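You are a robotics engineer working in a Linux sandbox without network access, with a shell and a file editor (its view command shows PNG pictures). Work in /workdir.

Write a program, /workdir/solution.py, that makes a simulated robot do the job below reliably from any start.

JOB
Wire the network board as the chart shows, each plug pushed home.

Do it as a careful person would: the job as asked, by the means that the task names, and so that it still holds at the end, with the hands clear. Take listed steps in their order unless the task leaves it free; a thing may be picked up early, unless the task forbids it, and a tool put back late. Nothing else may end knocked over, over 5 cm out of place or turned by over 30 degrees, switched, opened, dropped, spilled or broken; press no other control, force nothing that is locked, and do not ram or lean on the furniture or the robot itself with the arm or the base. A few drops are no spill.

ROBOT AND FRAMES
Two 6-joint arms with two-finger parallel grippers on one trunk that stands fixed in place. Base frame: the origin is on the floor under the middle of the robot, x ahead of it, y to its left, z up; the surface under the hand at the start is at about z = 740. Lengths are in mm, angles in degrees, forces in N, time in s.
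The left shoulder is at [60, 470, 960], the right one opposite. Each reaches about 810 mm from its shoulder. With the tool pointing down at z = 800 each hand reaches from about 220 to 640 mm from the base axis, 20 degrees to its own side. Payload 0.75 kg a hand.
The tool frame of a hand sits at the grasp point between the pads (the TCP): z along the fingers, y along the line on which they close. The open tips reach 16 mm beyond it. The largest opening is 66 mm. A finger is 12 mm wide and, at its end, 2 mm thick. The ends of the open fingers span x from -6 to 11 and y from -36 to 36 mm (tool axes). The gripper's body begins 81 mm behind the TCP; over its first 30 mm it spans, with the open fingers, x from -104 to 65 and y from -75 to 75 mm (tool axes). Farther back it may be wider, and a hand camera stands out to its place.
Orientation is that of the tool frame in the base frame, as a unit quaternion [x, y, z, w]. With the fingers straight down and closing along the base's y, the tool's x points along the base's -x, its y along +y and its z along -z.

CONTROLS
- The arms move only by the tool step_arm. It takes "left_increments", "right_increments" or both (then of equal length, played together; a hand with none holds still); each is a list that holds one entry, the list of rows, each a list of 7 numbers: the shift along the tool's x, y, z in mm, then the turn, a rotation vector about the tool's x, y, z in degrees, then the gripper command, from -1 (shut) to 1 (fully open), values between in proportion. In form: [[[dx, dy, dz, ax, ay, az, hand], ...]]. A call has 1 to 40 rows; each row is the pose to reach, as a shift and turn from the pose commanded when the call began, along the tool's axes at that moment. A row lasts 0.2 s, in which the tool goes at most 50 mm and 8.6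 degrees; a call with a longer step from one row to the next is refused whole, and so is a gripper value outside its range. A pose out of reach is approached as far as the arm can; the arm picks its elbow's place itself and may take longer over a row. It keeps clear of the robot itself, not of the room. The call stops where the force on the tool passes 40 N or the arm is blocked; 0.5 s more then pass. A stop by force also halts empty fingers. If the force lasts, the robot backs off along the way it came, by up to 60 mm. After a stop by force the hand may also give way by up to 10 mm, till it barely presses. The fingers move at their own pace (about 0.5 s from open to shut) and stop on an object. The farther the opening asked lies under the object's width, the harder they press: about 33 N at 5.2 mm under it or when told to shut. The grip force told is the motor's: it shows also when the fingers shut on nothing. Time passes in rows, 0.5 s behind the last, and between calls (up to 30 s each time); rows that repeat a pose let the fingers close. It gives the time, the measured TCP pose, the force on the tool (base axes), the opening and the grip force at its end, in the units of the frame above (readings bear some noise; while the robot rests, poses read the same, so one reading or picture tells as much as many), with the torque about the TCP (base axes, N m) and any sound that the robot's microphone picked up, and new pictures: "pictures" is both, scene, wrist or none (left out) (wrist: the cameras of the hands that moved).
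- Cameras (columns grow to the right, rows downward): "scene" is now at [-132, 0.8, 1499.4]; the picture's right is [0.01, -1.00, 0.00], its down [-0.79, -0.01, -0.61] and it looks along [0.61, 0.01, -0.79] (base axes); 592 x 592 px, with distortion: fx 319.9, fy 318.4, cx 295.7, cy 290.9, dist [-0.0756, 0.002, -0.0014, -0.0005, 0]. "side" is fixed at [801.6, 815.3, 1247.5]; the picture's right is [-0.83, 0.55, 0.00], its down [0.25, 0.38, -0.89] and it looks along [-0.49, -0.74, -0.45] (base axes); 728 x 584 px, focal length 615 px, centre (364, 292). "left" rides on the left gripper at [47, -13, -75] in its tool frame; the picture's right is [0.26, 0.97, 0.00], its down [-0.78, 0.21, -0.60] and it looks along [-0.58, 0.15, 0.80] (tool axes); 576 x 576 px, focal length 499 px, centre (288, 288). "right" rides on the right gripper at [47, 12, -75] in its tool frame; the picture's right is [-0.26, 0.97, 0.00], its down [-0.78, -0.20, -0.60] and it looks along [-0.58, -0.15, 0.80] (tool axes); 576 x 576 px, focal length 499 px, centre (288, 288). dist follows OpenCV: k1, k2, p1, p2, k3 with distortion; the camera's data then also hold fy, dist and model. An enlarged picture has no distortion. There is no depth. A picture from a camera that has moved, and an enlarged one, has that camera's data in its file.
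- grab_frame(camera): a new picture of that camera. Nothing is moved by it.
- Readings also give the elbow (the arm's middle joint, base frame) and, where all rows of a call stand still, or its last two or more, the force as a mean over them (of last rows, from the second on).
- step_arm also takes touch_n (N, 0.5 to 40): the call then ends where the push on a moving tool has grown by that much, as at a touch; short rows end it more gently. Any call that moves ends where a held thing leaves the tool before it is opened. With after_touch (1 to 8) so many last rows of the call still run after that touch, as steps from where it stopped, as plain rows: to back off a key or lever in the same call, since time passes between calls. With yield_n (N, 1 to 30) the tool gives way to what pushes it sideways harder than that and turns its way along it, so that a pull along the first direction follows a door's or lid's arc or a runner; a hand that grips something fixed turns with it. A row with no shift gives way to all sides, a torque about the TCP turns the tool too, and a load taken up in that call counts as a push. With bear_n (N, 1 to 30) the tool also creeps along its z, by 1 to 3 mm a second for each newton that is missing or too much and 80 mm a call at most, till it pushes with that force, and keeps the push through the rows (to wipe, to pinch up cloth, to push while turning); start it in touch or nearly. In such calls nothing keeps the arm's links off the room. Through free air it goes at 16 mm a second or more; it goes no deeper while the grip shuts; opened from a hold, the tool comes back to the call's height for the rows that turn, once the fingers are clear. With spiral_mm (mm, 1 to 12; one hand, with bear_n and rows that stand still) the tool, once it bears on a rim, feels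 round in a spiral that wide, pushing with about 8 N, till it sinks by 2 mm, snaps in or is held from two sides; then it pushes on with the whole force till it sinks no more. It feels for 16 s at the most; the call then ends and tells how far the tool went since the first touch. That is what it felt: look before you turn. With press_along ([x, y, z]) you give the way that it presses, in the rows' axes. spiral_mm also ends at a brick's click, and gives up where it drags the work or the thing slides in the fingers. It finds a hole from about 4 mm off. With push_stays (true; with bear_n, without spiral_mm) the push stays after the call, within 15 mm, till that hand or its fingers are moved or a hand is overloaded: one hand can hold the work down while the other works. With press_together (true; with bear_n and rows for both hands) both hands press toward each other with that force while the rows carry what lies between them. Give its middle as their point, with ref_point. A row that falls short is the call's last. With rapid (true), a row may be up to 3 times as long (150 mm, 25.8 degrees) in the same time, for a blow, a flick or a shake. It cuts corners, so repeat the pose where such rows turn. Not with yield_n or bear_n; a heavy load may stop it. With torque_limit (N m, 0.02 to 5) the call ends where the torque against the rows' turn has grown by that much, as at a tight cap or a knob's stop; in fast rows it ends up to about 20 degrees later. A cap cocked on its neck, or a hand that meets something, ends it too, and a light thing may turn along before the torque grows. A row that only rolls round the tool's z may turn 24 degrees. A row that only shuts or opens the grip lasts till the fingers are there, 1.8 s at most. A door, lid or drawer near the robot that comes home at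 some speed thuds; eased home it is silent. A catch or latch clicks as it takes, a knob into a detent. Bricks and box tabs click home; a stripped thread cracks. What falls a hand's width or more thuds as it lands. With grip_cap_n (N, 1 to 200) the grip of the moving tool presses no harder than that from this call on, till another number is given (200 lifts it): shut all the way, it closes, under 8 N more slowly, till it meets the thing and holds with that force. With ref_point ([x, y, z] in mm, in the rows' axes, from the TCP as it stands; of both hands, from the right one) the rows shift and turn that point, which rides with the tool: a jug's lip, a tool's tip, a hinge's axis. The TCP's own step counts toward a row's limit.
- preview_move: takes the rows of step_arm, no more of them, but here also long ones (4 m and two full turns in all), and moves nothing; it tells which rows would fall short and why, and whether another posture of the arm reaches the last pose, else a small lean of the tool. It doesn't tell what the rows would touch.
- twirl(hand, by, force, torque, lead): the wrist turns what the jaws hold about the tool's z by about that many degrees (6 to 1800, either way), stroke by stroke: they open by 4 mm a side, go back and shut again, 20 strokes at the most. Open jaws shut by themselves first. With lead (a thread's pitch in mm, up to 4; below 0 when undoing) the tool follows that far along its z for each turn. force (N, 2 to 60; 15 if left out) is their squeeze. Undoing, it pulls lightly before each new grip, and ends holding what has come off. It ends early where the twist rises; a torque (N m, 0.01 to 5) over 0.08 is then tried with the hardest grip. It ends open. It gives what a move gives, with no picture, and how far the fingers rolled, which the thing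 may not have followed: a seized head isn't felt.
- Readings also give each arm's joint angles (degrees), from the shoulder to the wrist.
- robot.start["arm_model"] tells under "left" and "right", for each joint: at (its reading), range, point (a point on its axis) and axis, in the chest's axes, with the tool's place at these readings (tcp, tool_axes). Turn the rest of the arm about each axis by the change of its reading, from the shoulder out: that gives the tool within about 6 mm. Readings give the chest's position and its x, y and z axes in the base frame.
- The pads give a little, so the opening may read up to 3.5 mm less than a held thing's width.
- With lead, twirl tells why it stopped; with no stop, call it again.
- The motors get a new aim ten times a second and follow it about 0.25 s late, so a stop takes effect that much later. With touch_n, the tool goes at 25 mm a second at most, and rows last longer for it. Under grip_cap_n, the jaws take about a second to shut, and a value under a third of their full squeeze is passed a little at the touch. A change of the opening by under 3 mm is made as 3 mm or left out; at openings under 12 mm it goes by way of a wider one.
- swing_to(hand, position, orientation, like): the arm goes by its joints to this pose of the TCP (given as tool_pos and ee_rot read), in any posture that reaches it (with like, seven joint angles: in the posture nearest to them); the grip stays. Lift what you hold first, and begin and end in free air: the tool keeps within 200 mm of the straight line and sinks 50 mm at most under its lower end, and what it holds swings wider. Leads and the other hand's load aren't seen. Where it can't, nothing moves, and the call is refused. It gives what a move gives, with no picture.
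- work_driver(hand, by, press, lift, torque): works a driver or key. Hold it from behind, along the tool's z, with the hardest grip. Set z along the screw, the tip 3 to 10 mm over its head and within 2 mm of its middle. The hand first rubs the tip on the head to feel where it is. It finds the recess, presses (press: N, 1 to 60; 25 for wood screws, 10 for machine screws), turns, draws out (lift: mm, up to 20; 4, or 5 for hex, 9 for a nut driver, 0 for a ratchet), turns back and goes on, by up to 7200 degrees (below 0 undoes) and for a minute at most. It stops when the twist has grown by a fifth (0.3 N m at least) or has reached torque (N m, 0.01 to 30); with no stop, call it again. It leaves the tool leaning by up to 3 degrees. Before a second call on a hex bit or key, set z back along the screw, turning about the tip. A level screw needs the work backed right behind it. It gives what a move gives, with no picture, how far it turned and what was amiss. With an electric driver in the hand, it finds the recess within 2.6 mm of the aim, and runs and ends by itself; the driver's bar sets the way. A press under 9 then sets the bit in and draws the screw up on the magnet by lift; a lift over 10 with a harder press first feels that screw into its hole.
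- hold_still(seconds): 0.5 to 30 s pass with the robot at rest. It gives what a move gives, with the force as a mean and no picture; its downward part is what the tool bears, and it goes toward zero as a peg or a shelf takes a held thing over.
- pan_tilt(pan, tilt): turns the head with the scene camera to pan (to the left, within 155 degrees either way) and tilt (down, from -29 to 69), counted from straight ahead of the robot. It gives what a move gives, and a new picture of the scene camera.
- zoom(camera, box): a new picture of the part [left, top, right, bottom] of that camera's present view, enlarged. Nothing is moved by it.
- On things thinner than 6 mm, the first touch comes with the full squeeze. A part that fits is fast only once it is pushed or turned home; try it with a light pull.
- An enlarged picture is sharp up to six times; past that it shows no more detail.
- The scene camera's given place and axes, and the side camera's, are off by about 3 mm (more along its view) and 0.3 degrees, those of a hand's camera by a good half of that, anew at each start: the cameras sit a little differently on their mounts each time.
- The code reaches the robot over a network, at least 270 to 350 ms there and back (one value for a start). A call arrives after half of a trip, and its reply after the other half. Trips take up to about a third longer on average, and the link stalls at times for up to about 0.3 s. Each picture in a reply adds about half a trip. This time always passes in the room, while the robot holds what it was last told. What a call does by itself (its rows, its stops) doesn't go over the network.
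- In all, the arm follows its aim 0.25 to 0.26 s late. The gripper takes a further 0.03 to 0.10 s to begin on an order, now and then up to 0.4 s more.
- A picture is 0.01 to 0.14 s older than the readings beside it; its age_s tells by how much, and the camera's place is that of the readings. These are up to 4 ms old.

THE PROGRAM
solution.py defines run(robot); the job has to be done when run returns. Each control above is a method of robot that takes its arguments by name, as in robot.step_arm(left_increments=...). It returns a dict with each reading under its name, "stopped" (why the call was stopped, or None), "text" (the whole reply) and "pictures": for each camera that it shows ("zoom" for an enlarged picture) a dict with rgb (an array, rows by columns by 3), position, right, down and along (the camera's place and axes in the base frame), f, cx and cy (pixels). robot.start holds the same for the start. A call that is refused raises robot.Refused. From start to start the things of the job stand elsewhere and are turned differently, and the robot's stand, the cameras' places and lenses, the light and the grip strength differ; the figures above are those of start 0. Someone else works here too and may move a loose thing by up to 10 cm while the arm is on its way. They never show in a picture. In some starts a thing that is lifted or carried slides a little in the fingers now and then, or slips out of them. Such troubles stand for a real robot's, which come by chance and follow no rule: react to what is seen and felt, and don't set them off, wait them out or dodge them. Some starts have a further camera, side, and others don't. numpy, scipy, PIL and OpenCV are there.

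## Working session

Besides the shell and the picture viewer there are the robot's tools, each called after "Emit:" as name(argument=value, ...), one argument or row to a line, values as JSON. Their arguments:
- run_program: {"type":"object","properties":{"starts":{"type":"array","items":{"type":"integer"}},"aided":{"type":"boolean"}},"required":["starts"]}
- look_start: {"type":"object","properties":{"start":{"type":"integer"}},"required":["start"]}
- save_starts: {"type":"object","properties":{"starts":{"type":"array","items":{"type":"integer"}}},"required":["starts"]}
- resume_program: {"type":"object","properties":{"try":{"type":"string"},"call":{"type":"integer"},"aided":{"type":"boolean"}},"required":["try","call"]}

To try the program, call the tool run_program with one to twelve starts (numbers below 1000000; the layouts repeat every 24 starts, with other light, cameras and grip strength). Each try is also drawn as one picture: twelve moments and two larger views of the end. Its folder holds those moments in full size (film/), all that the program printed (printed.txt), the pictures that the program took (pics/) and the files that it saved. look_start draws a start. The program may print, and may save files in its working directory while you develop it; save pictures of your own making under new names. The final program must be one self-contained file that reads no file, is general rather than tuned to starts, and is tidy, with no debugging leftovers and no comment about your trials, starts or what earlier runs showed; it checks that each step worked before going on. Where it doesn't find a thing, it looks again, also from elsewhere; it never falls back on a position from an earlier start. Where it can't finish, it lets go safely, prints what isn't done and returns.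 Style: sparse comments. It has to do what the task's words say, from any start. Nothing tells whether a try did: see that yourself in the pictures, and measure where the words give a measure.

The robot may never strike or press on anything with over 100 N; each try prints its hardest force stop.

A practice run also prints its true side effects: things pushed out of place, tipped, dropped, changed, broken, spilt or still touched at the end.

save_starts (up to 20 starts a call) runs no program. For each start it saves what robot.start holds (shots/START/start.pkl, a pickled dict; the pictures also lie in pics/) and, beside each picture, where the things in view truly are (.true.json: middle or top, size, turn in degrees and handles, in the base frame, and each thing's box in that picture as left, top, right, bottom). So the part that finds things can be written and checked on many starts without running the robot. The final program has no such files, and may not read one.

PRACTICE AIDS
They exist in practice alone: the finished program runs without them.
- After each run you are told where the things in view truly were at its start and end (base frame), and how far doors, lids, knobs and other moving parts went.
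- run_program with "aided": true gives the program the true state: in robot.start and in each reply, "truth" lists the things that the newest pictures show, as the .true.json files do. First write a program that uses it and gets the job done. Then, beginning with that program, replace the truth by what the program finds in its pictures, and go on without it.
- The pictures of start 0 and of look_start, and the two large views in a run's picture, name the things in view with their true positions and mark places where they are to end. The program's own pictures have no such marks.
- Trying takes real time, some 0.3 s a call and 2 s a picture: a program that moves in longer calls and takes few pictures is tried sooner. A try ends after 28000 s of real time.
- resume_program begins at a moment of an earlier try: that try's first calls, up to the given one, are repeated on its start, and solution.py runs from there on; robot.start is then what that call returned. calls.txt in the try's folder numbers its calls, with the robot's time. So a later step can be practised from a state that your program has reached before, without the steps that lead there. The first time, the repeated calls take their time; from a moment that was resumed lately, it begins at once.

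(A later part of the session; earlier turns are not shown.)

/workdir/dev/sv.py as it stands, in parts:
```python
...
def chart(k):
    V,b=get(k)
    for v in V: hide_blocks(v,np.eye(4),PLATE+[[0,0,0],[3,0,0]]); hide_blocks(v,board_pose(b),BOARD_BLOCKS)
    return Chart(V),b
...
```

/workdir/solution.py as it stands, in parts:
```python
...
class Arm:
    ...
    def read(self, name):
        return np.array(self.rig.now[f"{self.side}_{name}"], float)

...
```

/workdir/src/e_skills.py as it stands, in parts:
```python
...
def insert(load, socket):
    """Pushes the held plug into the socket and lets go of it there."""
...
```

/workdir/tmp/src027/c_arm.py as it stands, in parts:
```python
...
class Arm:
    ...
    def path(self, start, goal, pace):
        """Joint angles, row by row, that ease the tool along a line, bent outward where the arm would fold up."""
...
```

```bash
cd /workdir && cat src/e_skills.py
```

```text
# ---------------------------------------------------------------- handling plugs

WIGGLE = np.r_[np.sin(np.arange(1, 17) * np.pi / 4), 0, 0]


def park(arm):
    rest = shift(320, 430 * arm.outward, 1000) @ aim(0, 0)
    lift(arm, TABLE_Z + 125)
    if norm(untwist(inverse(rest) @ arm.pose)) > 30:
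        arm.travel(rest)


def feel_way(arm, tool, force=5):
    """Goes to the pose, or till something resists the hand; tells whether it did."""
    try:
        arm.glide(tool, pace=3, touch_n=force)
    except Setback:
        return True
    return False


def settle(arm, tool, within, tries=3):
    for _ in range(tries):
        arm.glide(tool, pace=5)
        if norm(arm.pose[:3, 3] - tool[:3, 3]) < within or arm.read("force")[2] > 6:
            break


def locate(views, shape, guess, reach, spread, rolls=(0,), yaws=(0,), tilts=(0,)):
    """Fits a plug to hand pictures, starting within reach (pixels) of the guess in the last of them."""
    view, middle = views[-1], shift(-shape.body / 2)
    field, fits = gradients(view, 2), []
    for roll, tilt in product(rolls, tilts):
        def place(x):
            return guess @ middle @ twist(x) @ turn(y=tilt) @ turn(x=roll) @ inverse(middle)

        starts = []
        for yaw in yaws:
            in_camera = inverse(view.pose) @ place([0, 0, 0, 0, 0, yaw])
            score, moved = slide(view, field, shape.edges(view, in_camera), in_camera, reach)
            move = np.r_[moved / view.focal * (in_camera @ middle)[2, 3], 0] @ view.pose[:3, :3].T @ guess[:3, :3]
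            starts.append((score, [*move, 0, 0, yaw]))
        fits.append(Fit(views, shape.edges, place, spread, max(starts)[1], (8, 6, 4, 3, 3), noise=2.5))
    best = max(fits, key=Fit.merit)
    note('locate', cams=[v.pose for v in views], plug=best.pose, guess=guess, net=shape is NETWORK)  #D
    log('  locate', [round(f.support(), 2) for f in fits], [round(best.support(k), 2) for k in range(3)], len(best.hit), ypr(inverse(guess) @ best.pose))  #D
    return best


class Load:
    """A plug in an arm's fingers; `held` is its pose in the tool frame."""

    def __init__(self, arm, shape, pose):
        self.arm, self.shape, self.held = arm, shape, inverse(arm.pose) @ pose
        arm.load = self

    @property
    def pose(self):
        return self.arm.pose @ self.held

    @property
    def pitch(self):
        return np.degrees(np.arctan2(self.held[2, 0], -self.held[0, 0]))

    @property
    def upright(self):
        """Whether the fingers hold it across the side that lies level in the socket."""
        return self.shape is POWER or 12.9 < self.arm.read("opening") < 14.8

    @property
    def rolls(self):
        """The turns about its own axis that agree with the fingers' opening."""
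        if self.shape is POWER or self.arm.read("opening") < 14.8:
            return [90 if self.upright else 0]
        sides = self.shape.width, self.shape.height
        off_corner = np.degrees(np.arccos(min(1, (self.arm.read("opening") + PAD_GIVE) / norm(sides))))
        return [0, 90] + [way * (heading(sides) + off) for way in (1, -1) for off in (off_corner, -off_corner)]

    def tool(self, pose):
        return pose @ inverse(self.held)

    def offset(self, socket):
        return (inverse(socket) @ self.pose)[:3, 3]

    def feel(self):
        widest = self.shape.width if self.shape is POWER else norm((self.shape.width, self.shape.height))
        if not self.shape.width - 1.4 < self.arm.read("opening") + PAD_GIVE < widest + 1:
            raise Setback("the fingers do not hold the plug's body")

    def square(self):
        """Closing fingers centre the plug between them and turn it parallel to their pads."""
        middle = shift(-self.shape.body / 2)
        x, _, z = (self.held @ middle)[:3, 3]
        self.held = shift(x, 0, z) @ inverse(aim(0, self.pitch)) @ inverse(middle)

    def check(self, view):
        """Measures how the plug sits, allowing for a slip, and masks it in the view; tells whether it shows."""
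        self.feel()
        loose = 0.3 if len(self.rolls) == 1 else 8
        fit = locate([view], self.shape, self.pose, 6, [1, 0.3, 1, loose, 1, 0.3], self.rolls)
        slipped = locate([view], self.shape, self.pose, 30, [4, 0.3, 4, loose, 10, 0.3], self.rolls,
                         tilts=[0] if fit.support() > 0.5 else (-20, 0, 20))
        if slipped.support() > fit.support() + 0.1:
            fit = slipped
        if fit.support() > 0.35:
            self.held = inverse(self.arm.pose) @ unroll(fit.pose, self.pose)[0]
        for _, outline in self.shape.hulls(view, inverse(view.pose) @ fit.pose):
            view.hide(outline)
        return fit.support() > 0.35


def unroll(pose, like):
    """A plug's pose turned about its axis to lie like another, and the roll that this takes away."""
    roll = heading((inverse(like) @ pose)[1:3, 1])
    return pose @ turn(x=-roll), roll


def spot(view, shape, guess, rolls):
    """Finds a plug near the guess; a twisted cable may hold it tilted."""
    fit = locate([view], shape, guess, 60, [10, 10, 4, 10, 4, 12], rolls, (-12, 0, 12))
    if fit.support() < 0.7:
        fits = [locate([view], shape, guess @ turn(z=yaw), 80, [12, 12, 5, 10, 8, 12], rolls, (-9, 0, 9), (-12, 0, 15, 30))
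                for yaw in (-27, 0, 27)]
        wide = max(fits, key=Fit.merit)
        log('wide', fit.support(), wide.support(), ypr(fit.pose), ypr(wide.pose))  #D
        if wide.support() > fit.support() + 0.12:
            return wide
    return fit


def grasp(arm, shape, pose, pitch, lean, opening=PICK_OPENING, behind=0, depth=None):
    """Finds the plug with the hand's camera and shuts the fingers on its body, or so far behind; gives its pose."""
    def over(back, up, ease=0):
        up += 0 if depth else abs(lean) / 12
        return level(pose, shape) @ turn(x=lean) @ shift(-back, 0, up) @ hold(shape, pitch - ease, depth=depth)

    rolls = range(0, 180, 30) if shape is NETWORK else [0]
    arm.set_grip(PICK_OPENING + 8)
    approach = [over(20, up) for up in (100, 70) if can_reach(arm, over(20, up))]
    views = [arm.travel(*approach[:1], over(20, 40), look=True, rest=1)]
    fit = spot(views[0], shape, pose, rolls)
    if fit.support() < 0.4:
        raise Missing("the plug is not where it was seen")
    pose, _ = unroll(fit.pose, level(fit.pose, shape))
    if clearance(over(behind, 2), opening, arm.rig) < 0 and not depth:
        raise Setback("there is no room for the hand at the plug")
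    arm.set_grip(PICK_OPENING)
    views.append(arm.glide(over(2, 15), look=True, rest=1))
    fit = locate(views, shape, pose, 12, [3, 3, 4, 10, 6, 4], rolls, tilts=(-8, 0, 8))
    backward = locate(views, shape, fit.pose @ shift(-shape.body) @ turn(z=180), 6, [3, 3, 4, 10, 5, 4])
    if fit.support() < max(0.42, backward.support()):
        raise Missing("the plug does not lie as it was seen")
    pose, tilt = fit.pose, -np.degrees(np.arcsin(fit.pose[2, 0]))
    if abs(tilt) > 6 and not behind and can_reach(arm, over(0, 0, tilt)):
        if clearance(over(0, 0, tilt), opening, arm.rig) > 2:
            pitch -= tilt
            arm.glide(over(0, 15))
    if opening < PICK_OPENING:
        arm.set_grip(opening)
        settle(arm, over(behind, 12), 0.7)
    settle(arm, over(behind, -2 * (behind > 0)), 1.0)
    arm.jaws(0, rest=4)
    arm.taken_at = None if depth else arm.pose
    log('shut', arm.read('opening'), ypr(inverse(over(behind, 0)) @ arm.pose), ypr(pose))  #D
    return pose


def take_hold(arm, shape, pose):
    load = Load(arm, shape, pose)
    load.square()
    load.feel()
    return load


def pick(arm, shape, *grip):
    load = take_hold(arm, shape, grasp(arm, shape, *grip))
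    load.check(arm.draw(load.tool(load.pose @ shift(z=50)), look=True, rest=1))
    return load


def lift(arm, height):
    if arm.pose[2, 3] < height - 10:
        arm.rise(height - arm.pose[2, 3])


def foremost(rig):
    """How far ahead the hands can turn a lead about without meeting the board."""
    return np.clip(rig.board[0, 3] - 75, 345, 430)


def hoist(arm, spots):
    """Takes what the hand holds to the first of these spots that is within reach, as far as the lead comes freely."""
    lift(arm, TABLE_Z + 90)
    tools = [rigid(arm.pose[:3, :3], spot) for spot in spots]
    with suppress(Snag):
        arm.travel(*[tool for tool in tools if can_reach(arm, tool)][:1])


def put_down(arm, tool):
    """Carries what the hand holds to this pose and lets go of it."""
    lift(arm, TABLE_Z + 90)
    arm.travel(shift(z=75) @ tool, shift(z=14) @ tool)
    settle(arm, shift(z=2) @ tool, 2.0, 2)
    arm.jaws(PICK_OPENING)
    arm.rise(60)


def take_cable(arm, colour, pose, grip):
    """Finds the cable with the hand's camera, near this pose on the table, and lifts it."""
    arm.set_grip(56)
    layer = Chart([arm.travel(shift(z=100) @ pose @ grip, shift(z=40) @ pose @ grip, look=True, rest=1)]).layers[colour]
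    found, aside = max((on_map(layer, carry(pose @ shift(y=aside) @ turn(z=yaw), patch(range(-12, 13, 2), (-2, 0, 2)))).mean()
                        - abs(aside) / 100, aside) for aside in range(-24, 25) for yaw in (-24, -12, 0, 12, 24))
    log('cable seen', found, aside)  #D
    if found < 0.15:
        raise Setback("the cable is not where it was seen")
    tool = pose @ shift(y=aside) @ grip
    arm.set_grip(PICK_OPENING)
    arm.glide(shift(z=15) @ tool)
    feel_way(arm, shift(z=-12) @ tool)
    arm.jaws(0, rest=4)
    arm.taken_at = arm.pose
    lift_cable(arm)


def lift_cable(arm):
    arm.draw(arm.pose @ shift(z=-45))
    log('cable', arm.read('opening'))  #D
    if arm.read("opening") < 1:
        raise Setback("the fingers missed the cable")


def regrip(load, pitch, way, ahead):
    """The other hand takes a network plug by its nose, turns it upright and hands it back."""
    arm, helper, shape = load.arm, load.arm.other, load.shape
    meeting = shift(ahead, 40 * arm.outward, 880) @ turn(z=-110 * arm.outward)
    by_nose = shift(18) @ aim(180, 90) @ shift(-3)
    lift(arm, TABLE_Z + 100)
    load.check(arm.travel(load.tool(meeting), look=True, rest=1))
    pose, loose = load.pose, 1 if len(load.rolls) == 1 else 10
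    helper.set_grip(PICK_OPENING + 8)
    views = [helper.travel(pose @ shift(90, 0, 30) @ by_nose, pose @ shift(35) @ by_nose, look=True, rest=1)]
    pose, _ = unroll(locate(views, shape, pose, 50, [5, 5, 5, loose, 2, 1.5], load.rolls).pose, pose)
    helper.set_grip(PICK_OPENING)
    views.append(helper.glide(pose @ shift(12) @ by_nose, look=True, rest=1))
    fit = locate(views, shape, pose, 12, [3, 3, 3, loose, 1, 1], load.rolls)
    if fit.support() < 0.35:
        raise Setback("the other hand does not see the plug")
    pose, rolled = unroll(fit.pose, pose)
    roll = 90 * (way if abs(rolled) < 15 else np.sign(rolled)) - rolled
    by_nose = turn(x=(rolled + 45) % 90 - 45) @ by_nose
    log('rolled', rolled, roll, load.rolls)  #D
    if loose > 1:
        helper.glide(pose @ shift(14) @ by_nose)
    settle(helper, pose @ by_nose, 1.0)
    between = pose @ inverse(load.pose)
    helper.jaws(0, rest=4)
    log('nose', helper.read('opening'), ypr(inverse(pose @ by_nose) @ helper.pose), arm.joints, helper.joints)  #D
    if np.abs(helper.read("opening") + PAD_GIVE - 2 * shape.solids[NOSE][:, 1:].max(0)).min() > 0.9:
        raise Setback("the other hand missed the plug's nose")
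    in_helper = inverse(helper.pose) @ between @ load.pose
    arm.jaws(PICK_OPENING + 8)
    steps = np.linspace(0, 1, 13)[1:]
    path = [helper.joints]
    for share in (1 - np.cos(np.pi * steps)) / 2:
        path.append(helper.solve(pose @ turn(x=roll * share) @ inverse(in_helper), path[-1]))
    helper.follow(path[1:])
    pose = inverse(between) @ helper.pose @ in_helper @ turn(x=-roll)
    by_body = hold(shape, pitch, depth=10)
    for _ in range(2):
        arm.set_grip(PICK_OPENING + 8)
        views = [arm.glide(pose @ shift(-4, 0, 16) @ by_body, look=True, rest=1)]
        pose = locate(views, shape, pose, 30, [3, 3, 3, 2 + loose / 2, 3, 3], [90]).pose @ turn(x=-90)
        views.append(arm.glide(pose @ by_body, look=True, rest=1))
        pose = locate(views, shape, pose, 8, [2, 2, 2, 2, 2, 2], [90]).pose @ turn(x=-90)
        settle(arm, pose @ by_body, 1.2, 2)
        arm.jaws(0, rest=4)
        log('regrip', arm.read('opening'), ypr(inverse(pose @ by_body) @ arm.pose), helper.joints)  #D
        if arm.read("opening") > 10:
            break
    helper.jaws(PICK_OPENING)
    load = take_hold(arm, shape, pose)
    helper.glide(shift(y=70 * helper.outward) @ helper.pose, pace=20, afresh=True)
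    park(helper)
    return load


class Press:
    """Presses by commanding each soft joint beyond where it stands, as far as its share of the force asks."""

    def __init__(self, arm, point):
        self.arm, self.joints = arm, arm.joints
        _, axes, points = arm.chain(self.joints)
        self.levers = np.cross(axes, point - points) / 1000

    def command(self, force, joints=None):
        joints = self.joints if joints is None else joints
        return self.arm.chain(joints - self.arm.offsets + np.clip(GIVE * (self.levers @ force), -7, 7))[0]


def brace(arm, socket, pusher):
    """Sets the shut fingertips on a box, ready to hold the board against the pushing hand."""
    tool = brace_pose(arm, socket, pusher)
    if tool is None:
        raise Setback("there is no place to hold the board")
    arm.set_grip(0)
    arm.travel(shift(z=70) @ tool, shift(z=10) @ tool)
    if not feel_way(arm, shift(z=-25) @ tool):
        raise Setback("the box to lean on is not felt")
    log('brace', (arm.pose - tool)[:3, 3], carry(inverse(arm.rig.board), tool[:3, 3]), arm.joints)  #D
    return Press(arm, (arm.pose @ FINGERTIP)[:3, 3])


def line_up(load, socket):
    """Brings the plug's nose into the socket's mouth; gives the socket's pose as this hand sees it.
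    The hand only ever advances, since each reversal of a joint costs accuracy."""
    arm, rig = load.arm, load.arm.rig
    target = push_pose(arm, rig.board, socket)
    for again in (False, True, True):
        if again:
            arm.glide(load.tool(load.pose @ shift(-14)), pace=4)
        shown = 0
        for gap, rise, reach in ((30, 20, 24), (11, 0, 24), (5, 0, 0)):
            view = arm.glide(load.tool(target @ shift(-load.shape.nose - gap, 0, rise)), afresh=gap > 20, look=True, rest=1)
            if not load.check(view) and gap < 20:
                raise Setback("the plug is not seen in the fingers")
            if clearance(load.tool(target), load.shape.height, rig, plugs=False) < 0.5:
                raise Setback("the plug has slipped too far in the fingers")
            before = inverse(target) @ load.pose  #D
            fit = rig.sight_board(arm, view, reach)
            target = push_pose(arm, fit.pose if max(fit.support(), fit.support(socket)) > 0.35 else rig.board, socket)
            log('board', fit.support(), fit.support(socket), (fit.part == socket).sum(), ypr(before), ypr(inverse(target) @ load.pose))  #D
            note('ins', cam=arm.pose @ arm.mount, plug=load.pose @ turn(x=90), board=fit.pose, net=load.shape is NETWORK)  #D
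            shown += gap < 20 and fit.support(socket) > 0.4
        if not shown:
            raise Setback("the socket is not seen")
        for _ in range(4):
            arm.glide(load.tool(target @ shift(load.offset(target)[0] + 3)))
            log('creep', load.offset(target), arm.read('force'))  #D
        if norm(load.offset(target)[1:]) < 2.3:
            break
    return target


def push_home(load, target, holder):
    """Pushes harder and harder, against the other hand's pull, and wiggles the plug till it snaps in.
    Tells whether the plug has entered the socket."""
    arm, rig, axis, snaps = load.arm, load.arm.rig, target[:3, 0], load.arm.rig.snaps
    pusher, trim, entered = Press(arm, target[:3, 3]), np.zeros(3), False

    def press(rows):
        nose, commands = target @ shift(load.offset(target)[0] + 5), {arm: [], holder.arm: []}
        for push, sway in rows:
            tool = load.tool(nose @ turn(*np.multiply((4, 0, 2), sway * (push > 10))) @ shift(-5))
            force = axis * push + (trim + (0, 0, 3.5 * sway)) * min(1, push / 10)
            commands[arm].append(pusher.command(force, arm.solve(tool, pusher.joints)))
            commands[holder.arm].append(holder.command((0, 0, -26) - axis * 0.5 * push))
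        rig.play(commands)

    try:
        holder.arm.send([holder.command((0, 0, -force)) for force in (6, 12, 18, 24)])
        for push in (4, 8, 12, 14, 16, 18, 20, 22, 24, 26, 28, 31, 34, 37):
            press([(push, sway) for sway in WIGGLE[8 * (push < 10):]])
            (depth, *aside), felt = load.offset(target), arm.read("force")
            log('push', push, ypr(inverse(target) @ load.pose), felt.round(), trim.round(), (holder.arm.pose - holder.arm.chain(holder.joints)[0])[:3, 3].round(1), holder.arm.read('force').round())  #D
            if push <= 18:
                sunk = depth + load.shape.nose
                entered = sunk > 2 and norm(aside) < max(2.4, sunk / 2)
                trim = np.clip(trim + 0.3 * (felt - axis * (felt @ axis)), -3, 3)
            if rig.snaps > snaps or depth > 11 or (push >= 18 and not entered):
                break
        press([(push * share, 0) for share in (1, 1, 0.75, 0.5, 0.25, 0)])
        holder.arm.send([holder.command((0, 0, -force)) for force in (16, 8, 0)])
    except Setback as stop:
        print(f"the push was cut short: {stop}")
    rig.cover[12:, 12:] += np.diag([9, 9, 0.5])
    return entered or rig.snaps > snaps


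def insert(load, socket):
    """Pushes the held plug into the socket and lets go of it there."""
    arm, helper, rig = load.arm, load.arm.other, load.arm.rig
    lift(arm, TABLE_Z + 90)
    for reach in (24, 60):
        target = push_pose(arm, rig.board, socket)
        view = arm.travel(load.tool(target @ shift(-70, 0, 45)), look=True, rest=1)
        load.check(view)
        fit = rig.sight_board(arm, view, reach)
        log('first sight', fit.support())  #D
        holder = brace(helper, socket, load.tool(target))
        target = line_up(load, socket)
        if push_home(load, target, holder) or feel_way(arm, shift(*-35 * target[:3, 0]) @ arm.pose, 9):
            return leave_socket(arm)
        helper.rise(30)
    raise Setback("the plug does not enter the socket")


def push_again(arm, shape, socket, pitch):
    """Takes hold of a plug that sticks in its socket and pushes it on."""
    target = push_pose(arm, arm.rig.board, socket)
    holder = brace(arm.other, socket, target @ hold(shape, pitch))
    load = take_hold(arm, shape, grasp(arm, shape, target @ shift(-4), pitch, unroll(target, arm.rig.board)[1], depth=8))
    push_home(load, rigid(target[:3, :3], load.pose[:3, 3]) @ shift(3), holder)
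    leave_socket(arm)


def leave_socket(arm):
    arm.jaws(PICK_OPENING)
    arm.glide(shift(-15, 0, 40) @ arm.pose, afresh=True)
    arm.other.rise(30)
```

```bash
cd /workdir && cat src/c_arm.py src/d_plan.py; cat tmp/c6.py
```

```text
# ---------------------------------------------------------------- the arms

JOINTS = [0, 1, 3, 4, 5, 6]
WRIST = shift(z=-200)
PLAY = np.array([0.28, 0.5, 0.3, 0.1, 0.1, 0.08])  # degrees by which friction makes each joint trail
GIVE = np.array([0.78, 0.25, 0.215, 1.1, 0.5, 1.0])  # degrees per newton metre
STRAIGHT = 12  # a wrist bent by fewer degrees may leave this zone turned either way
OFFSET_SPREAD = np.array([1.2, 0.8, 0.9, 3.5, 1.8, 2.5])


class Setback(Exception):
    """A step did not work; it may be tried again."""


class Snag(Setback):
    """A lead that is being carried has caught on something."""


class Missing(Setback):
    """A closer look shows no plug where one was expected."""


def aim(yaw, pitch):
    """The hand pointing down, then leaning forward by pitch toward the heading yaw."""
    return turn(z=yaw) @ turn(y=180 - pitch)


class Arm:
    """One arm. Poses are where the hand truly is: the readings corrected by the rig's joint offsets."""

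    def __init__(self, rig, side):
        self.rig, self.side = rig, side
        self.outward = 1 if side == "left" else -1
        self.slot = slice(0, 6) if side == "left" else slice(6, 12)
        model = rig.now["arm_model"][side]
        self.chest = rigid(np.array(rig.now["chest axes"]).T, rig.now["chest position"])
        self.zero, self.limits, self.points, self.axes = (
            np.array(model[key], float)[JOINTS] for key in ("at", "range", "point", "axis"))
        self.tip = rigid(Rotation.from_matrix(np.array(model["tool_axes"]).T).as_matrix(), model["tcp"])
        self.shoulder = carry(self.chest, self.points[0])
        self.command, self.lead, self.grip = self.reading, np.zeros(6), 1.0
        self.load = self.taken_at = None
        self.mount = inverse(self.reading) @ View(rig.now["pictures"][side]).pose

    def read(self, name):
        return np.array(self.rig.now[f"{self.side}_{name}"], float)

    @property
    def reading(self):
        return rigid(Rotation.from_quat(self.read("ee_rot")).as_matrix(), self.read("tool_pos"))

    @property
    def holding(self):
        return self.grip == -1 and 1 < self.read("opening") < 21

    @property
    def other(self):
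        return self.rig.right if self.side == "left" else self.rig.left

    @property
    def offsets(self):
        return self.rig.state[self.slot]

    @property
    def joints(self):
        return self.solve(self.reading, self.read("joint angles")[JOINTS]) + self.offsets

    @property
    def pose(self):
        return self.chain(self.joints)[0]

    def chain(self, joints):
        """The tool's pose, and each joint's axis and a point on it."""
        pose, axes, points = self.chest, [], []
        for axis, point, angle in zip(self.axes, self.points, joints - self.zero):
            axes.append(pose[:3, :3] @ axis)
            points.append(carry(pose, point))
            spin = cv2.Rodrigues(axis * np.radians(angle))[0]
            pose = pose @ rigid(spin, point - spin @ point)
        return pose @ self.tip, np.array(axes), np.array(points)

    def radial(self, pose):
        """The level line from the shoulder to the wrist."""
        return ((pose @ WRIST)[:3, 3] - self.shoulder) * (1, 1, 0)

    def spare(self, pose):
        """About how much farther the arm could reach."""
        return 590 - norm((pose @ WRIST)[..., :3, 3] - self.shoulder)

    def solve(self, pose, joints):
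        """The joint angles nearest to the given ones that reach the pose, as far as it can be reached."""
        joints = np.array(joints, float)
        for _ in range(25):
            now, axes, points = self.chain(joints)
            wrist = (now @ WRIST)[:3, 3]
            miss = np.r_[(pose @ WRIST)[:3, 3] - wrist, 5 * untwist(pose @ inverse(now))[3:]]
            if norm(miss) < 0.05:
                break
            slope = np.vstack([np.radians(np.cross(axes, wrist - points)).T, 5 * axes.T])
            step = np.linalg.solve(slope.T @ slope + 0.01 * np.eye(6), slope.T @ miss).reshape(2, 3)
            joints += (step / np.maximum(1, norm(step) / 40)[:, None]).ravel()
            joints[2] = np.clip(joints[2], 20, 175)
        return joints

    def posture(self, pose):
        """The joint angles for a pose, with the wrist turned the easier way; None if out of reach."""
        joints = self.solve(pose, (30, 10, 110, 0, 50, 30))
        ways = [wrap(joints), wrap(joints * (1, 1, 1, 1, -1, 1) + (0, 0, 0, 180, 0, 180))]
        ways = [way for way in ways if (way > self.limits[:, 0] + 6).all() and (way < self.limits[:, 1] - 6).all()]
        if not ways or joints[1] < -30 or norm(untwist(inverse(pose) @ self.chain(joints)[0])) > 1:
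            return None
        return min(ways, key=lambda way: abs(way[3]) + 0.3 * abs(way[5]))

    def path(self, start, goal, pace):
        """Joint angles, row by row, that ease the tool along a line, bent outward where the arm would fold up."""
        ends = [self.chain(joints)[0] for joints in (start, goal)]
        here, there = (pose[:3, 3] for pose in ends)
        least = min(330, *(norm(self.radial(pose)) for pose in ends))
        count = int(np.ceil(1.6 * max(norm(there - here) / pace, norm(goal - start) / 8, 0.1)))
        rows = []
        for share in (1 - np.cos(np.linspace(0, np.pi, count + 1)[1:])) / 2:
            joints = start + share * (goal - start)
            for _ in range(4):
                pose, axes, points = self.chain(joints)
                slope = np.radians(np.cross(axes, pose[:3, 3] - points))[:3]
                miss = here + share * (there - here) - pose[:3, 3]
                radial = self.radial(shift(*miss) @ pose)
                miss += unit(radial) * max(0, least - norm(radial))
                joints[:3] += np.linalg.solve(slope @ slope.T + 0.3 * np.eye(3), slope @ miss)
            rows.append(joints)
        return rows

    def send(self, commands, look=False, rest=0, **options):
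        """Plays commanded poses, then rests for so many rows; gives the hand camera's view if asked."""
        self.rig.play({self: commands + ([self.command] + commands)[-1:] * rest}, look, **options)
        return self.view(self.rig.now["pictures"][self.side]) if look else None

    def swing(self, joints):
        """A short move by the joints; tells whether the robot found a way."""
        pose = self.chain(joints - self.offsets)[0]
        try:
            self.rig.call("swing_to", hand=self.side, position=pose[:3, 3].tolist(),
                          orientation=Rotation.from_matrix(pose[:3, :3]).as_quat().tolist(),
                          like=np.insert(joints - self.offsets, 2, 0).tolist())
        except Setback:
            return False
        self.command = pose
        self.rig.check()
        return True

    def follow(self, path, afresh=False, **options):
        """Moves along joint angles, leading each joint by its play in the way that it is going."""
        last = self.joints
        bias = self.solve(self.command, last - self.offsets) + self.offsets - last - self.lead
        commands = []
        for row, joints in enumerate(path):
            self.lead, last = np.clip(self.lead + 5 * (joints - last), -PLAY, PLAY), joints
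            kept = 1 - (row + 1) / len(path) if afresh else 1
            commands.append(self.chain(joints - self.offsets + self.lead + kept * bias)[0])
        return self.send(commands, **options)

    def haul(self, path, **options):
        """Follows a long path; with a lead in the fingers it goes piece by piece and stops if the hand is held back."""
        first, strain = 0, -10
        for row, joints in enumerate(path[:-1] if self.holding else []):
            if norm((self.chain(joints)[0] - self.pose)[:3, 3]) > (26 if strain < -5 else 10):
                self.follow(path[first:row + 1], afresh=True)
                first = row + 1
                force, lag = self.read("force"), norm((self.command - self.reading)[:2, 3])
                strain = max(norm(force) + 1.2 * lag - 24, 3 * (-force[2] - 6.5))
                if strain > 2 * self.rig.snags:
                    log('snag', (self.command - self.reading)[:3, 3], self.read('force'), self.pose[:3, 3])  #D
                    self.rig.snags = min(self.rig.snags + 1, 3)
                    self.follow(path[row::-1][:5], afresh=True)
                    raise Snag("the lead has caught on something")
        return self.follow(path[first:], afresh=True, **options)

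    def glide(self, pose, pace=8.0, **options):
        """A short move that keeps the arm's posture."""
        start = self.joints
        return self.follow(self.path(start, self.solve(pose, start), pace), **options)

    def travel(self, *poses, **options):
        """A long move through free air, by way of these poses; it swings across the straight wrist."""
        path = [self.joints]
        for pose in poses:
            goal = self.posture(pose)
            if goal is None:
                raise Setback(f"the {self.side} arm cannot reach {pose[:3, 3].round()}")
            path += self.path(path[-1], goal, 14 if self.holding else 40)
        rows, across = [], []
        for last, joints in zip(path, path[1:]):
            (across if abs(last[4]) < STRAIGHT else rows).append(joints)
            if across and (abs(joints[4]) >= STRAIGHT or joints is path[-1]):
                self.haul(rows)
                rows, across = [] if self.swing(joints) else across, []
        return self.haul(rows, **options)

    def draw(self, pose, **options):
        """A short move that stops if a lead holds the hand back."""
        start = self.joints
        return self.haul(self.path(start, self.solve(pose, start), 14), **options)

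    def rise(self, height):
        self.draw(shift(z=height) @ self.pose)

        self.load = None
        self.grip = float(np.clip(opening / 33 - 1, -1, 1))

    def jaws(self, opening, rest=3, **options):
        self.set_grip(opening)
        return self.send([], rest=rest, **options)

    def view(self, picture):
        view, pose = View(picture), self.pose
        view.pose = pose @ self.mount
        hide_fingers(view, pose, self.read("opening"))
        return view

    def find_mount(self):
        """Finds from the fingers' outline where the camera sits on the hand."""
        view = View(self.rig.now["pictures"][self.side])
        view.pose, edges = np.eye(4), finger_edges(self.read("opening"))
        field, in_camera = gradients(view, 2), inverse(self.mount)
        rough = search(view, field, edges, in_camera, [0], range(-6, 7, 2), 40)
        start = np.r_[carry(in_camera, FINGER[1]) - carry(rough, FINGER[1]), 0, 0, 0]
        fit = Fit([view], lambda *_: edges, lambda x: inverse(twist(x)) @ in_camera,
                  [1.6] * 3 + [0.17] * 3, start, (12, 8, 6, 4, 3, 2))
        if fit.support() > 0.7:
            self.mount = inverse(fit.pose)
        return fit.support() > 0.7


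class Rig:
    """The robot, with a Kalman filter over both arms' joint offsets and the board's place and heading."""

    def __init__(self, robot):
        self.robot, self.now, self.filled = robot, robot.start, []
        self.snaps = self.pops = self.snags = 0
        self.state = np.zeros(15)
        self.cover = np.diag(np.r_[OFFSET_SPREAD, OFFSET_SPREAD, 6, 6, 0.5] ** 2)
        self.arms = self.left, self.right = Arm(self, "left"), Arm(self, "right")

    def call(self, control, **arguments):
        try:
            reply = getattr(self.robot, control)(**arguments)
        except self.robot.Refused as refusal:
            raise Setback(f"{control} was refused: {refusal}") from refusal
        if "left_tool_pos" in reply:
            self.now = reply
        heard = " ".join(line for line in reply["text"].splitlines() if line.startswith("heard"))
        self.snaps += "snap" in heard
        self.pops += "pop" in heard
        return reply

    def play(self, commands, look=False, **options):
        """Plays the commanded poses of one arm or both, split into as many rows and calls as the robot asks."""
        rows = [[arm.command for arm in commands]]
        for poses in zip(*commands.values()):
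            moves = [(last, untwist(inverse(last) @ pose)) for last, pose in zip(rows[-1], poses)]
            count = 1 + int(max(max(norm(step[:3]) / 45, norm(step[3:]) / 8) for _, step in moves))
            rows += [[last @ twist(step * (k + 1) / count) for last, step in moves] for k in range(count)]
        for first in range(1, len(rows), 40):
            batch = dict(zip(commands, zip(*rows[first:first + 40])))
            for arm, poses in batch.items():
                options[f"{arm.side}_increments"] = [[[*untwist(inverse(arm.command) @ pose).tolist(), arm.grip]
                                                      for pose in poses]]
            self.call("step_arm", pictures="wrist" if look and first + 40 >= len(rows) else "none", **options)
            for arm, poses in batch.items():
                arm.command = poses[-1]
            self.check()

    def check(self):
        """After a stop, both arms are commanded to where they stand."""
        if self.now["stopped"] or "out of reach" in self.now["text"]:
            for arm in self.arms:
                arm.command = arm.reading
            raise Setback(self.now["stopped"] or "a pose was out of reach")

    @property
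    def board(self):
        return board_pose(self.state[12:])

    @property
    def edges(self):
        """The board's edges, less the sockets that plugs cover."""
        return BOARD.only(~np.isin(BOARD.part, self.filled))

    def sight_board(self, arm, view, reach=0):
        """Fits the board in a hand's picture, searching within reach (pixels), and learns from a sound fit."""
        readings, edges = arm.joints - arm.offsets, self.edges

        def in_camera(change):
            state = self.state + change[:15]
            hand = arm.chain(readings + state[arm.slot])[0] @ twist(change[15:])
            return inverse(hand @ arm.mount) @ board_pose(state[12:])

        expected = in_camera(np.zeros(21))
        slope = np.stack([untwist(in_camera(0.01 * e) @ inverse(expected)) / 0.01 for e in np.eye(21)], 1)
        drift = np.r_[np.zeros(12), 0.2, 0.2, 0.03, 0.3, 0.3, 0.3, 0.2, 0.2, 0.2]
        drift[arm.slot] = 0.06 * OFFSET_SPREAD
        cover = np.pad(self.cover, (0, 6)) + np.diag(drift ** 2)
        root = np.linalg.cholesky(slope @ cover @ slope.T)
        starts = [expected]
        if reach:
            field, doubt = gradients(view, 2), np.linspace(-reach, reach, 11)
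            rough = search(view, field, edges, expected, 0.1 * doubt, 0.18 * doubt[1::2], reach)
            starts.append(search(view, field, edges, rough, (-1, 0, 1), (-4, 0, 4), 14))
        fit = max((Fit([view], lambda *_: edges, lambda x: view.pose @ twist(root @ x) @ expected, np.ones(6),
                       np.linalg.solve(root, untwist(rough @ inverse(expected))), (10, 8, 6, 4, 3, 2), noise=1.5)
                   for rough in starts), key=Fit.support)
        if fit.support() > 0.45:
            gain = np.linalg.solve(root, slope @ cover).T
            self.state = self.state + (gain @ fit.x)[:15]
            self.cover = (cover - gain @ (np.eye(6) - np.linalg.inv(fit.certainty + np.eye(6))) @ gain.T)[:15, :15]
            fit.pose = arm.pose @ arm.mount @ inverse(view.pose) @ fit.pose
        return fit


# ---------------------------------------------------------------- choosing grips

PICK_OPENING = 28
PAD_GIVE = 1.25  # the opening reads this much less than the width of what is held
PUSH_PITCHES = (30, 35, 40, 45, 25)
REGRIP_PITCHES = (30, 20, 10, 40)
TOW_PITCHES = (30, 40, 20, 10, 0, -15, -30)
FINGERTIP = shift(8, 0, 16)
PLATE = np.array([[(-500, -900, 790), (180, 900, 829)]])
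BASKET = np.array([[(5, 350, -50), (300, 700, 80)]])
BOARD_BLOCKS = np.array([[(-1, -335, -50), (139, 335, 14)], [(105, 24, -50), (139, 204, 150)]]
                        + [[(0, right, -50), (depth, left, height)] for left, right, height, depth, *_ in BOXES])
PLUG_BLOCKS = np.array([[(-48, y - 9, -50), (0, y + 9, 41)] for y in SOCKET_Y])


def hand_points(opening):
    fingers = [(x, side * (opening / 2 + thick), z) for side in (1, -1) for z, thick, span in (
        (16, 2, (-2, 9)), (2, 8, (-7, 12)), (-12, 15, (-13, 15)), (-28, 22, (-21, 20)),
        (-45, 29, (-31, 0, 31)), (-60, 29, (-31, 0, 31))) for x in span]
    rail = [(x, y, z) for x in (-25, 28) for y in np.linspace(-76, 76, 9) for z in (-74, -100)]
    cameras = [(x, y, z) for y in (-25, 0, 25)
               for x, z in ((61, -78), (50, -72), (-118, -115), (-108, -96), (-75, -110), (-75, -140))]
    wrist = [(x, y, z) for x in (-30, 25) for y in (-30, 30) for z in (-130, -165, -200, -235)]
    return np.array(fingers + rail + cameras + wrist)


def gap_to(blocks, points):
    outside = np.maximum(blocks[:, 0] - points[:, None], points[:, None] - blocks[:, 1])
    return (norm(np.maximum(outside, 0)) + np.minimum(outside.max(-1), 0)).min()


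def clearance(tool, opening, rig, plugs=True):
    """How far the hand stays from the board and the plugs in it, from what stands beside it and from the robot's plate."""
    points = carry(tool, hand_points(opening))
    above_leads = points[hand_points(opening)[:, 2] < -50, 2].min() - TABLE_Z - 15
    blocks = np.r_[BOARD_BLOCKS, BASKET, PLUG_BLOCKS[rig.filled if plugs else []]]
    return min(above_leads, gap_to(PLATE, points), gap_to(blocks, carry(inverse(rig.board), points)))


def hands_apart(tool, other):
    return cKDTree(carry(tool, hand_points(15))).query(carry(other, hand_points(15)))[0].min()


def level(pose, shape):
    """A plug's pose without its tilt and roll, the middle of its body kept in place."""
    return shift(*carry(pose, (-shape.body / 2, 0, 0))) @ turn(z=heading(pose[:3, 0])) @ shift(shape.body / 2)


def hold(shape, pitch, lean=0, depth=None):
    """The tool in the plug's frame; with no depth given, the fingertips go as deep as the table lets them."""
    if depth is None:
        tilt = np.radians(pitch)
        depth = (5.4 - abs(lean) / 10 - 5.3 * abs(np.sin(tilt))) / np.cos(tilt)
    return shift(-shape.body / 2 - 1) @ turn(x=lean) @ aim(0, pitch) @ shift(-3, 0, depth - 16)


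def can_reach(arm, *tools):
    return all(arm.spare(tool) > -30 and arm.posture(tool) is not None for tool in tools)


def push_pose(arm, board, socket):
    """The plug's pose in the socket; a round one goes in rolled toward the shoulder if the arm is short of reach."""
    pose = socket_pose(board, socket)
    short = 25 - arm.spare(pose @ shift(30) @ hold(POWER, 30))
    return pose if socket in NETWORK_SOCKETS else pose @ turn(x=-arm.outward * np.clip(short / 2.2, 0, 26))


def push_pitches(arm, shape, socket):
    """The pitches of the hand with which this arm can push a plug into the socket."""
    tools = {pitch: socket @ shift(30) @ hold(shape, pitch) for pitch in PUSH_PITCHES}
    return [pitch for pitch, tool in tools.items() if can_reach(arm, tool) and arm.posture(tool)[2] > 32]


def grips(arm, shape, pose, pitches):
    """The ways (cost, pitch, lean) in which this arm can take a plug off the table, best first."""
    found, pose = [], level(pose, shape)
    for rank, pitch in enumerate(pitches):
        for lean in (0, 8, -8, 16, -16, 24, -24):
            tool = pose @ hold(shape, pitch, lean)
            gap = clearance(tool, PICK_OPENING, arm.rig)
            if gap > 2 and can_reach(arm, tool, pose @ turn(x=lean) @ shift(-20, 0, 40) @ hold(shape, pitch)):
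                _, _, elbow, _, wrist, _ = arm.posture(tool)
                cost = rank + abs(lean) / 4 + max(0, 10 - gap) + max(0, 15 - abs(wrist)) / 2 + max(0, 45 - elbow) / 2
                found.append((cost, pitch, lean))
                if gap > 10:
                    break
    return sorted(found)


def brace_pose(arm, socket, pusher):
    """Where this arm's fingertips press on a box, as near to the socket as the pushing hand allows."""
    spots = [(45, y, height) for left, right, height, *_ in BOXES for y in np.arange(right + 22, left - 21, 10)]
    for spot in sorted(spots, key=lambda spot: abs(spot[1] - SOCKET_Y[socket])):
        point = carry(arm.rig.board, spot)
        yaw = heading(point - arm.shoulder)
        for pitch in (20, 30, 40):
            tool = shift(*point) @ aim(yaw, pitch) @ inverse(FINGERTIP)
            if ((spot[1] - SOCKET_Y[socket]) * arm.outward > 100 and can_reach(arm, tool)
                    and (arm.posture(tool)[[2, 4]] > (40, 15)).all() and hands_apart(tool, pusher) > 45
                    and clearance(shift(z=20) @ tool, 0, arm.rig) > 15):
                return tool
    return None


def find_pushers(rig, socket):
    """The arms that can push a plug into this socket while the other holds the board, with their pitches."""
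    shape, pushers = NETWORK if socket in NETWORK_SOCKETS else POWER, {}
    for arm in sorted(rig.arms, key=lambda arm: norm(socket_pose(rig.board, socket)[:3, 3] - arm.shoulder)):
        target = push_pose(arm, rig.board, socket)
        pitches = push_pitches(arm, shape, target)
        if pitches and brace_pose(arm.other, socket, target @ hold(shape, pitches[0])) is not None:
            pushers[arm] = pitches
    return pushers
import sys,time; sys.path.insert(0,'dev')
from sv import *
import lib
import importlib.util as iu; sp=iu.spec_from_file_location('lg','dev/lag.py'); m=iu.module_from_spec(sp); sp.loader.exec_module(m); Fake=m.Fake
for k in range(int(sys.argv[1]),24,2):
    t=time.time(); C,b=chart(k); n,d,_=sets()[k]; J=Job(Fake(list(loadrun(d).values()))); J.rig.state[12:]=b; J.chart=C
    J.leads=[l for c in C.layers for l in find_leads(C,c,3 if c=='black' else 1,[],[],[],[])]
    W=list(WIRES); s=min(J.steps(W[0]),key=lambda s:s.cost); tag=lambda p:'-' if p is None else p.colour[0]+'NF'[int(p.middle[0]==max(q.middle[0] for l in J.leads if p in l for q in l))]
    o='%s %s %.0f'%(s.name[1],tag(s.plug),s.cost)
    if s.plug:
        A=s.action.args; T=resting_place(C,A[1],hold(POWER,A[2]),J.rig.right,-25,None,spots=ASIDE); o+=' (%d,%d,%d) p%d -> %s'%(*s.plug.middle[:2],s.plug.yaw,A[2],ypr(T@inverse(hold(POWER,A[2])))[[0,1,3]].round())
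    S=sorted([st for w in W[1:3] for st in J.steps(w)],key=lambda s:s.cost)
    print(k,o,'|',S[0].name,tag(S[0].plug),round(S[0].cost),' '.join('%s:%d'%(tag(p),J.wrapping_cost(p,None)) for l in J.leads for p in l if p.colour in('green','yellow') and J.wrapping_cost(p,None)),flush=True)
```

```bash
cd /workdir && cat dev/sv.py | head -60; cat > tmp/c7.py <<'E'
import sys; sys.path.insert(0,'dev')
from sv import *
ims=[]
for k in (12,21,0,5):
    C,b=chart(k)
    im=np.uint8(np.clip(C.colours*160,0,255))
    im[C.seen<0.5]=im[C.seen<0.5]//2+np.uint8([80,0,0])
    ims.append(im[::-1,::-1][:, 800:])
cv2.imwrite('tmp/m.png',cv2.resize(np.hstack(ims),None,fx=.7,fy=.7)[...,::-1])
E
python tmp/c7.py
```

```text
from lib import *
import os
def sets():
    out=[]
    for d in sorted(glob.glob('runs/005_*')+glob.glob('runs/018_*'),key=lambda d:int(d.split('start')[1])%24):
        fs=sorted(glob.glob(d+'/pics/*zoom.png'))
        out.append((int(d.split('start')[1])%24,d,fs[:-1] if '005_s' in d else fs))
    return out
def get(k):
    n,d,fs=sets()[k]; V=[View(load(f)) for f in fs]; c=f'tmp/board{n}.npy'
    if not os.path.exists(c): np.save(c,find_board(V)[0])
    return V,np.load(c)
if __name__=='__main__':
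    ims=[]
    for k in map(int,sys.argv[1:]):
        V,b=get(k); c,ok=colours_at(V,MAP_POINTS); ims.append(c[70:520,100:1200][::-1,::-1,::-1].clip(0,255).astype(np.uint8))
    grid([cv2.resize(i,None,fx=.5,fy=.5,interpolation=cv2.INTER_AREA) for i in ims],3)
def chart(k):
    V,b=get(k)
    for v in V: hide_blocks(v,np.eye(4),PLATE+[[0,0,0],[3,0,0]]); hide_blocks(v,board_pose(b),BOARD_BLOCKS)
    return Chart(V),b
def paint(C,leads,k=.6):
    im=np.ascontiguousarray(colours_at(C.views,MAP_POINTS)[0][:,:,::-1].clip(0,255).astype(np.uint8)); px=lambda p:np.int32(np.rint((np.asarray(p)[...,:2]-MAP_CORNER)[...,::-1]))
    for l,c in zip(leads,[(0,0,255),(255,255,0),(255,0,255)]*2):
        if len(l[0].cable): cv2.polylines(im,[px(l[0].cable)],False,c,2)
        for p in l: cv2.arrowedLine(im,px(p.middle).tolist(),px(carry(p.pose,(25,0,0))).tolist(),c,2,tipLength=.4)
    return cv2.resize(im[70:480,110:1120][::-1,::-1],None,fx=k,fy=k,interpolation=cv2.INTER_AREA)
```

View /workdir/tmp/m.png

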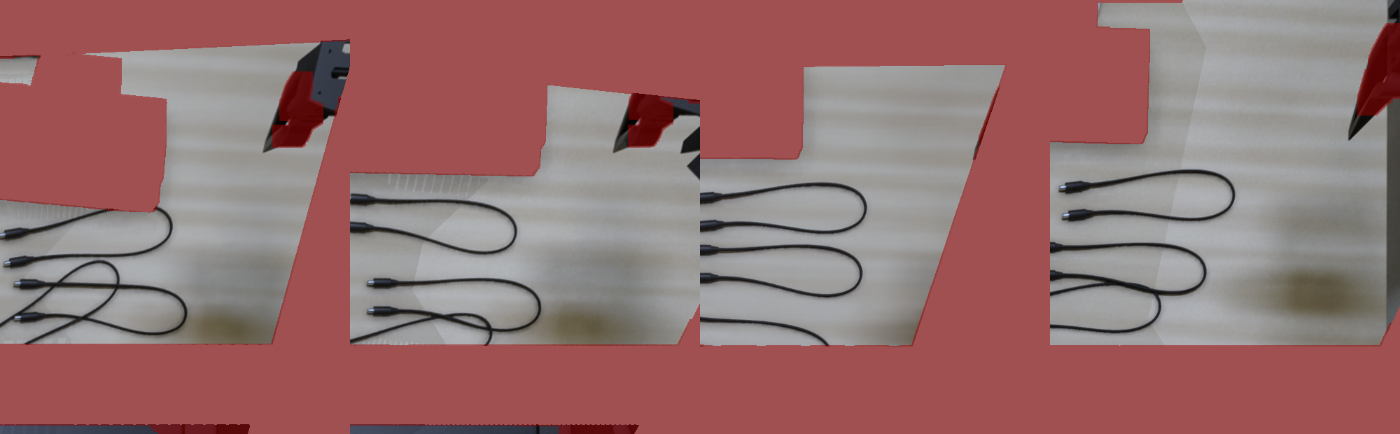

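```bash
cd /workdir && sed -i 's/rest = shift(320, 430 \* arm.outward, 1000)/rest = shift(320, 450 * arm.outward, 1000)/' src/e_skills.py && ./build.sh && rm -rf tmp/src028 && cp -r src tmp/src028 && python -c "import ast;ast.parse(open('solution.py').read())"
```

```text
(no output)
```

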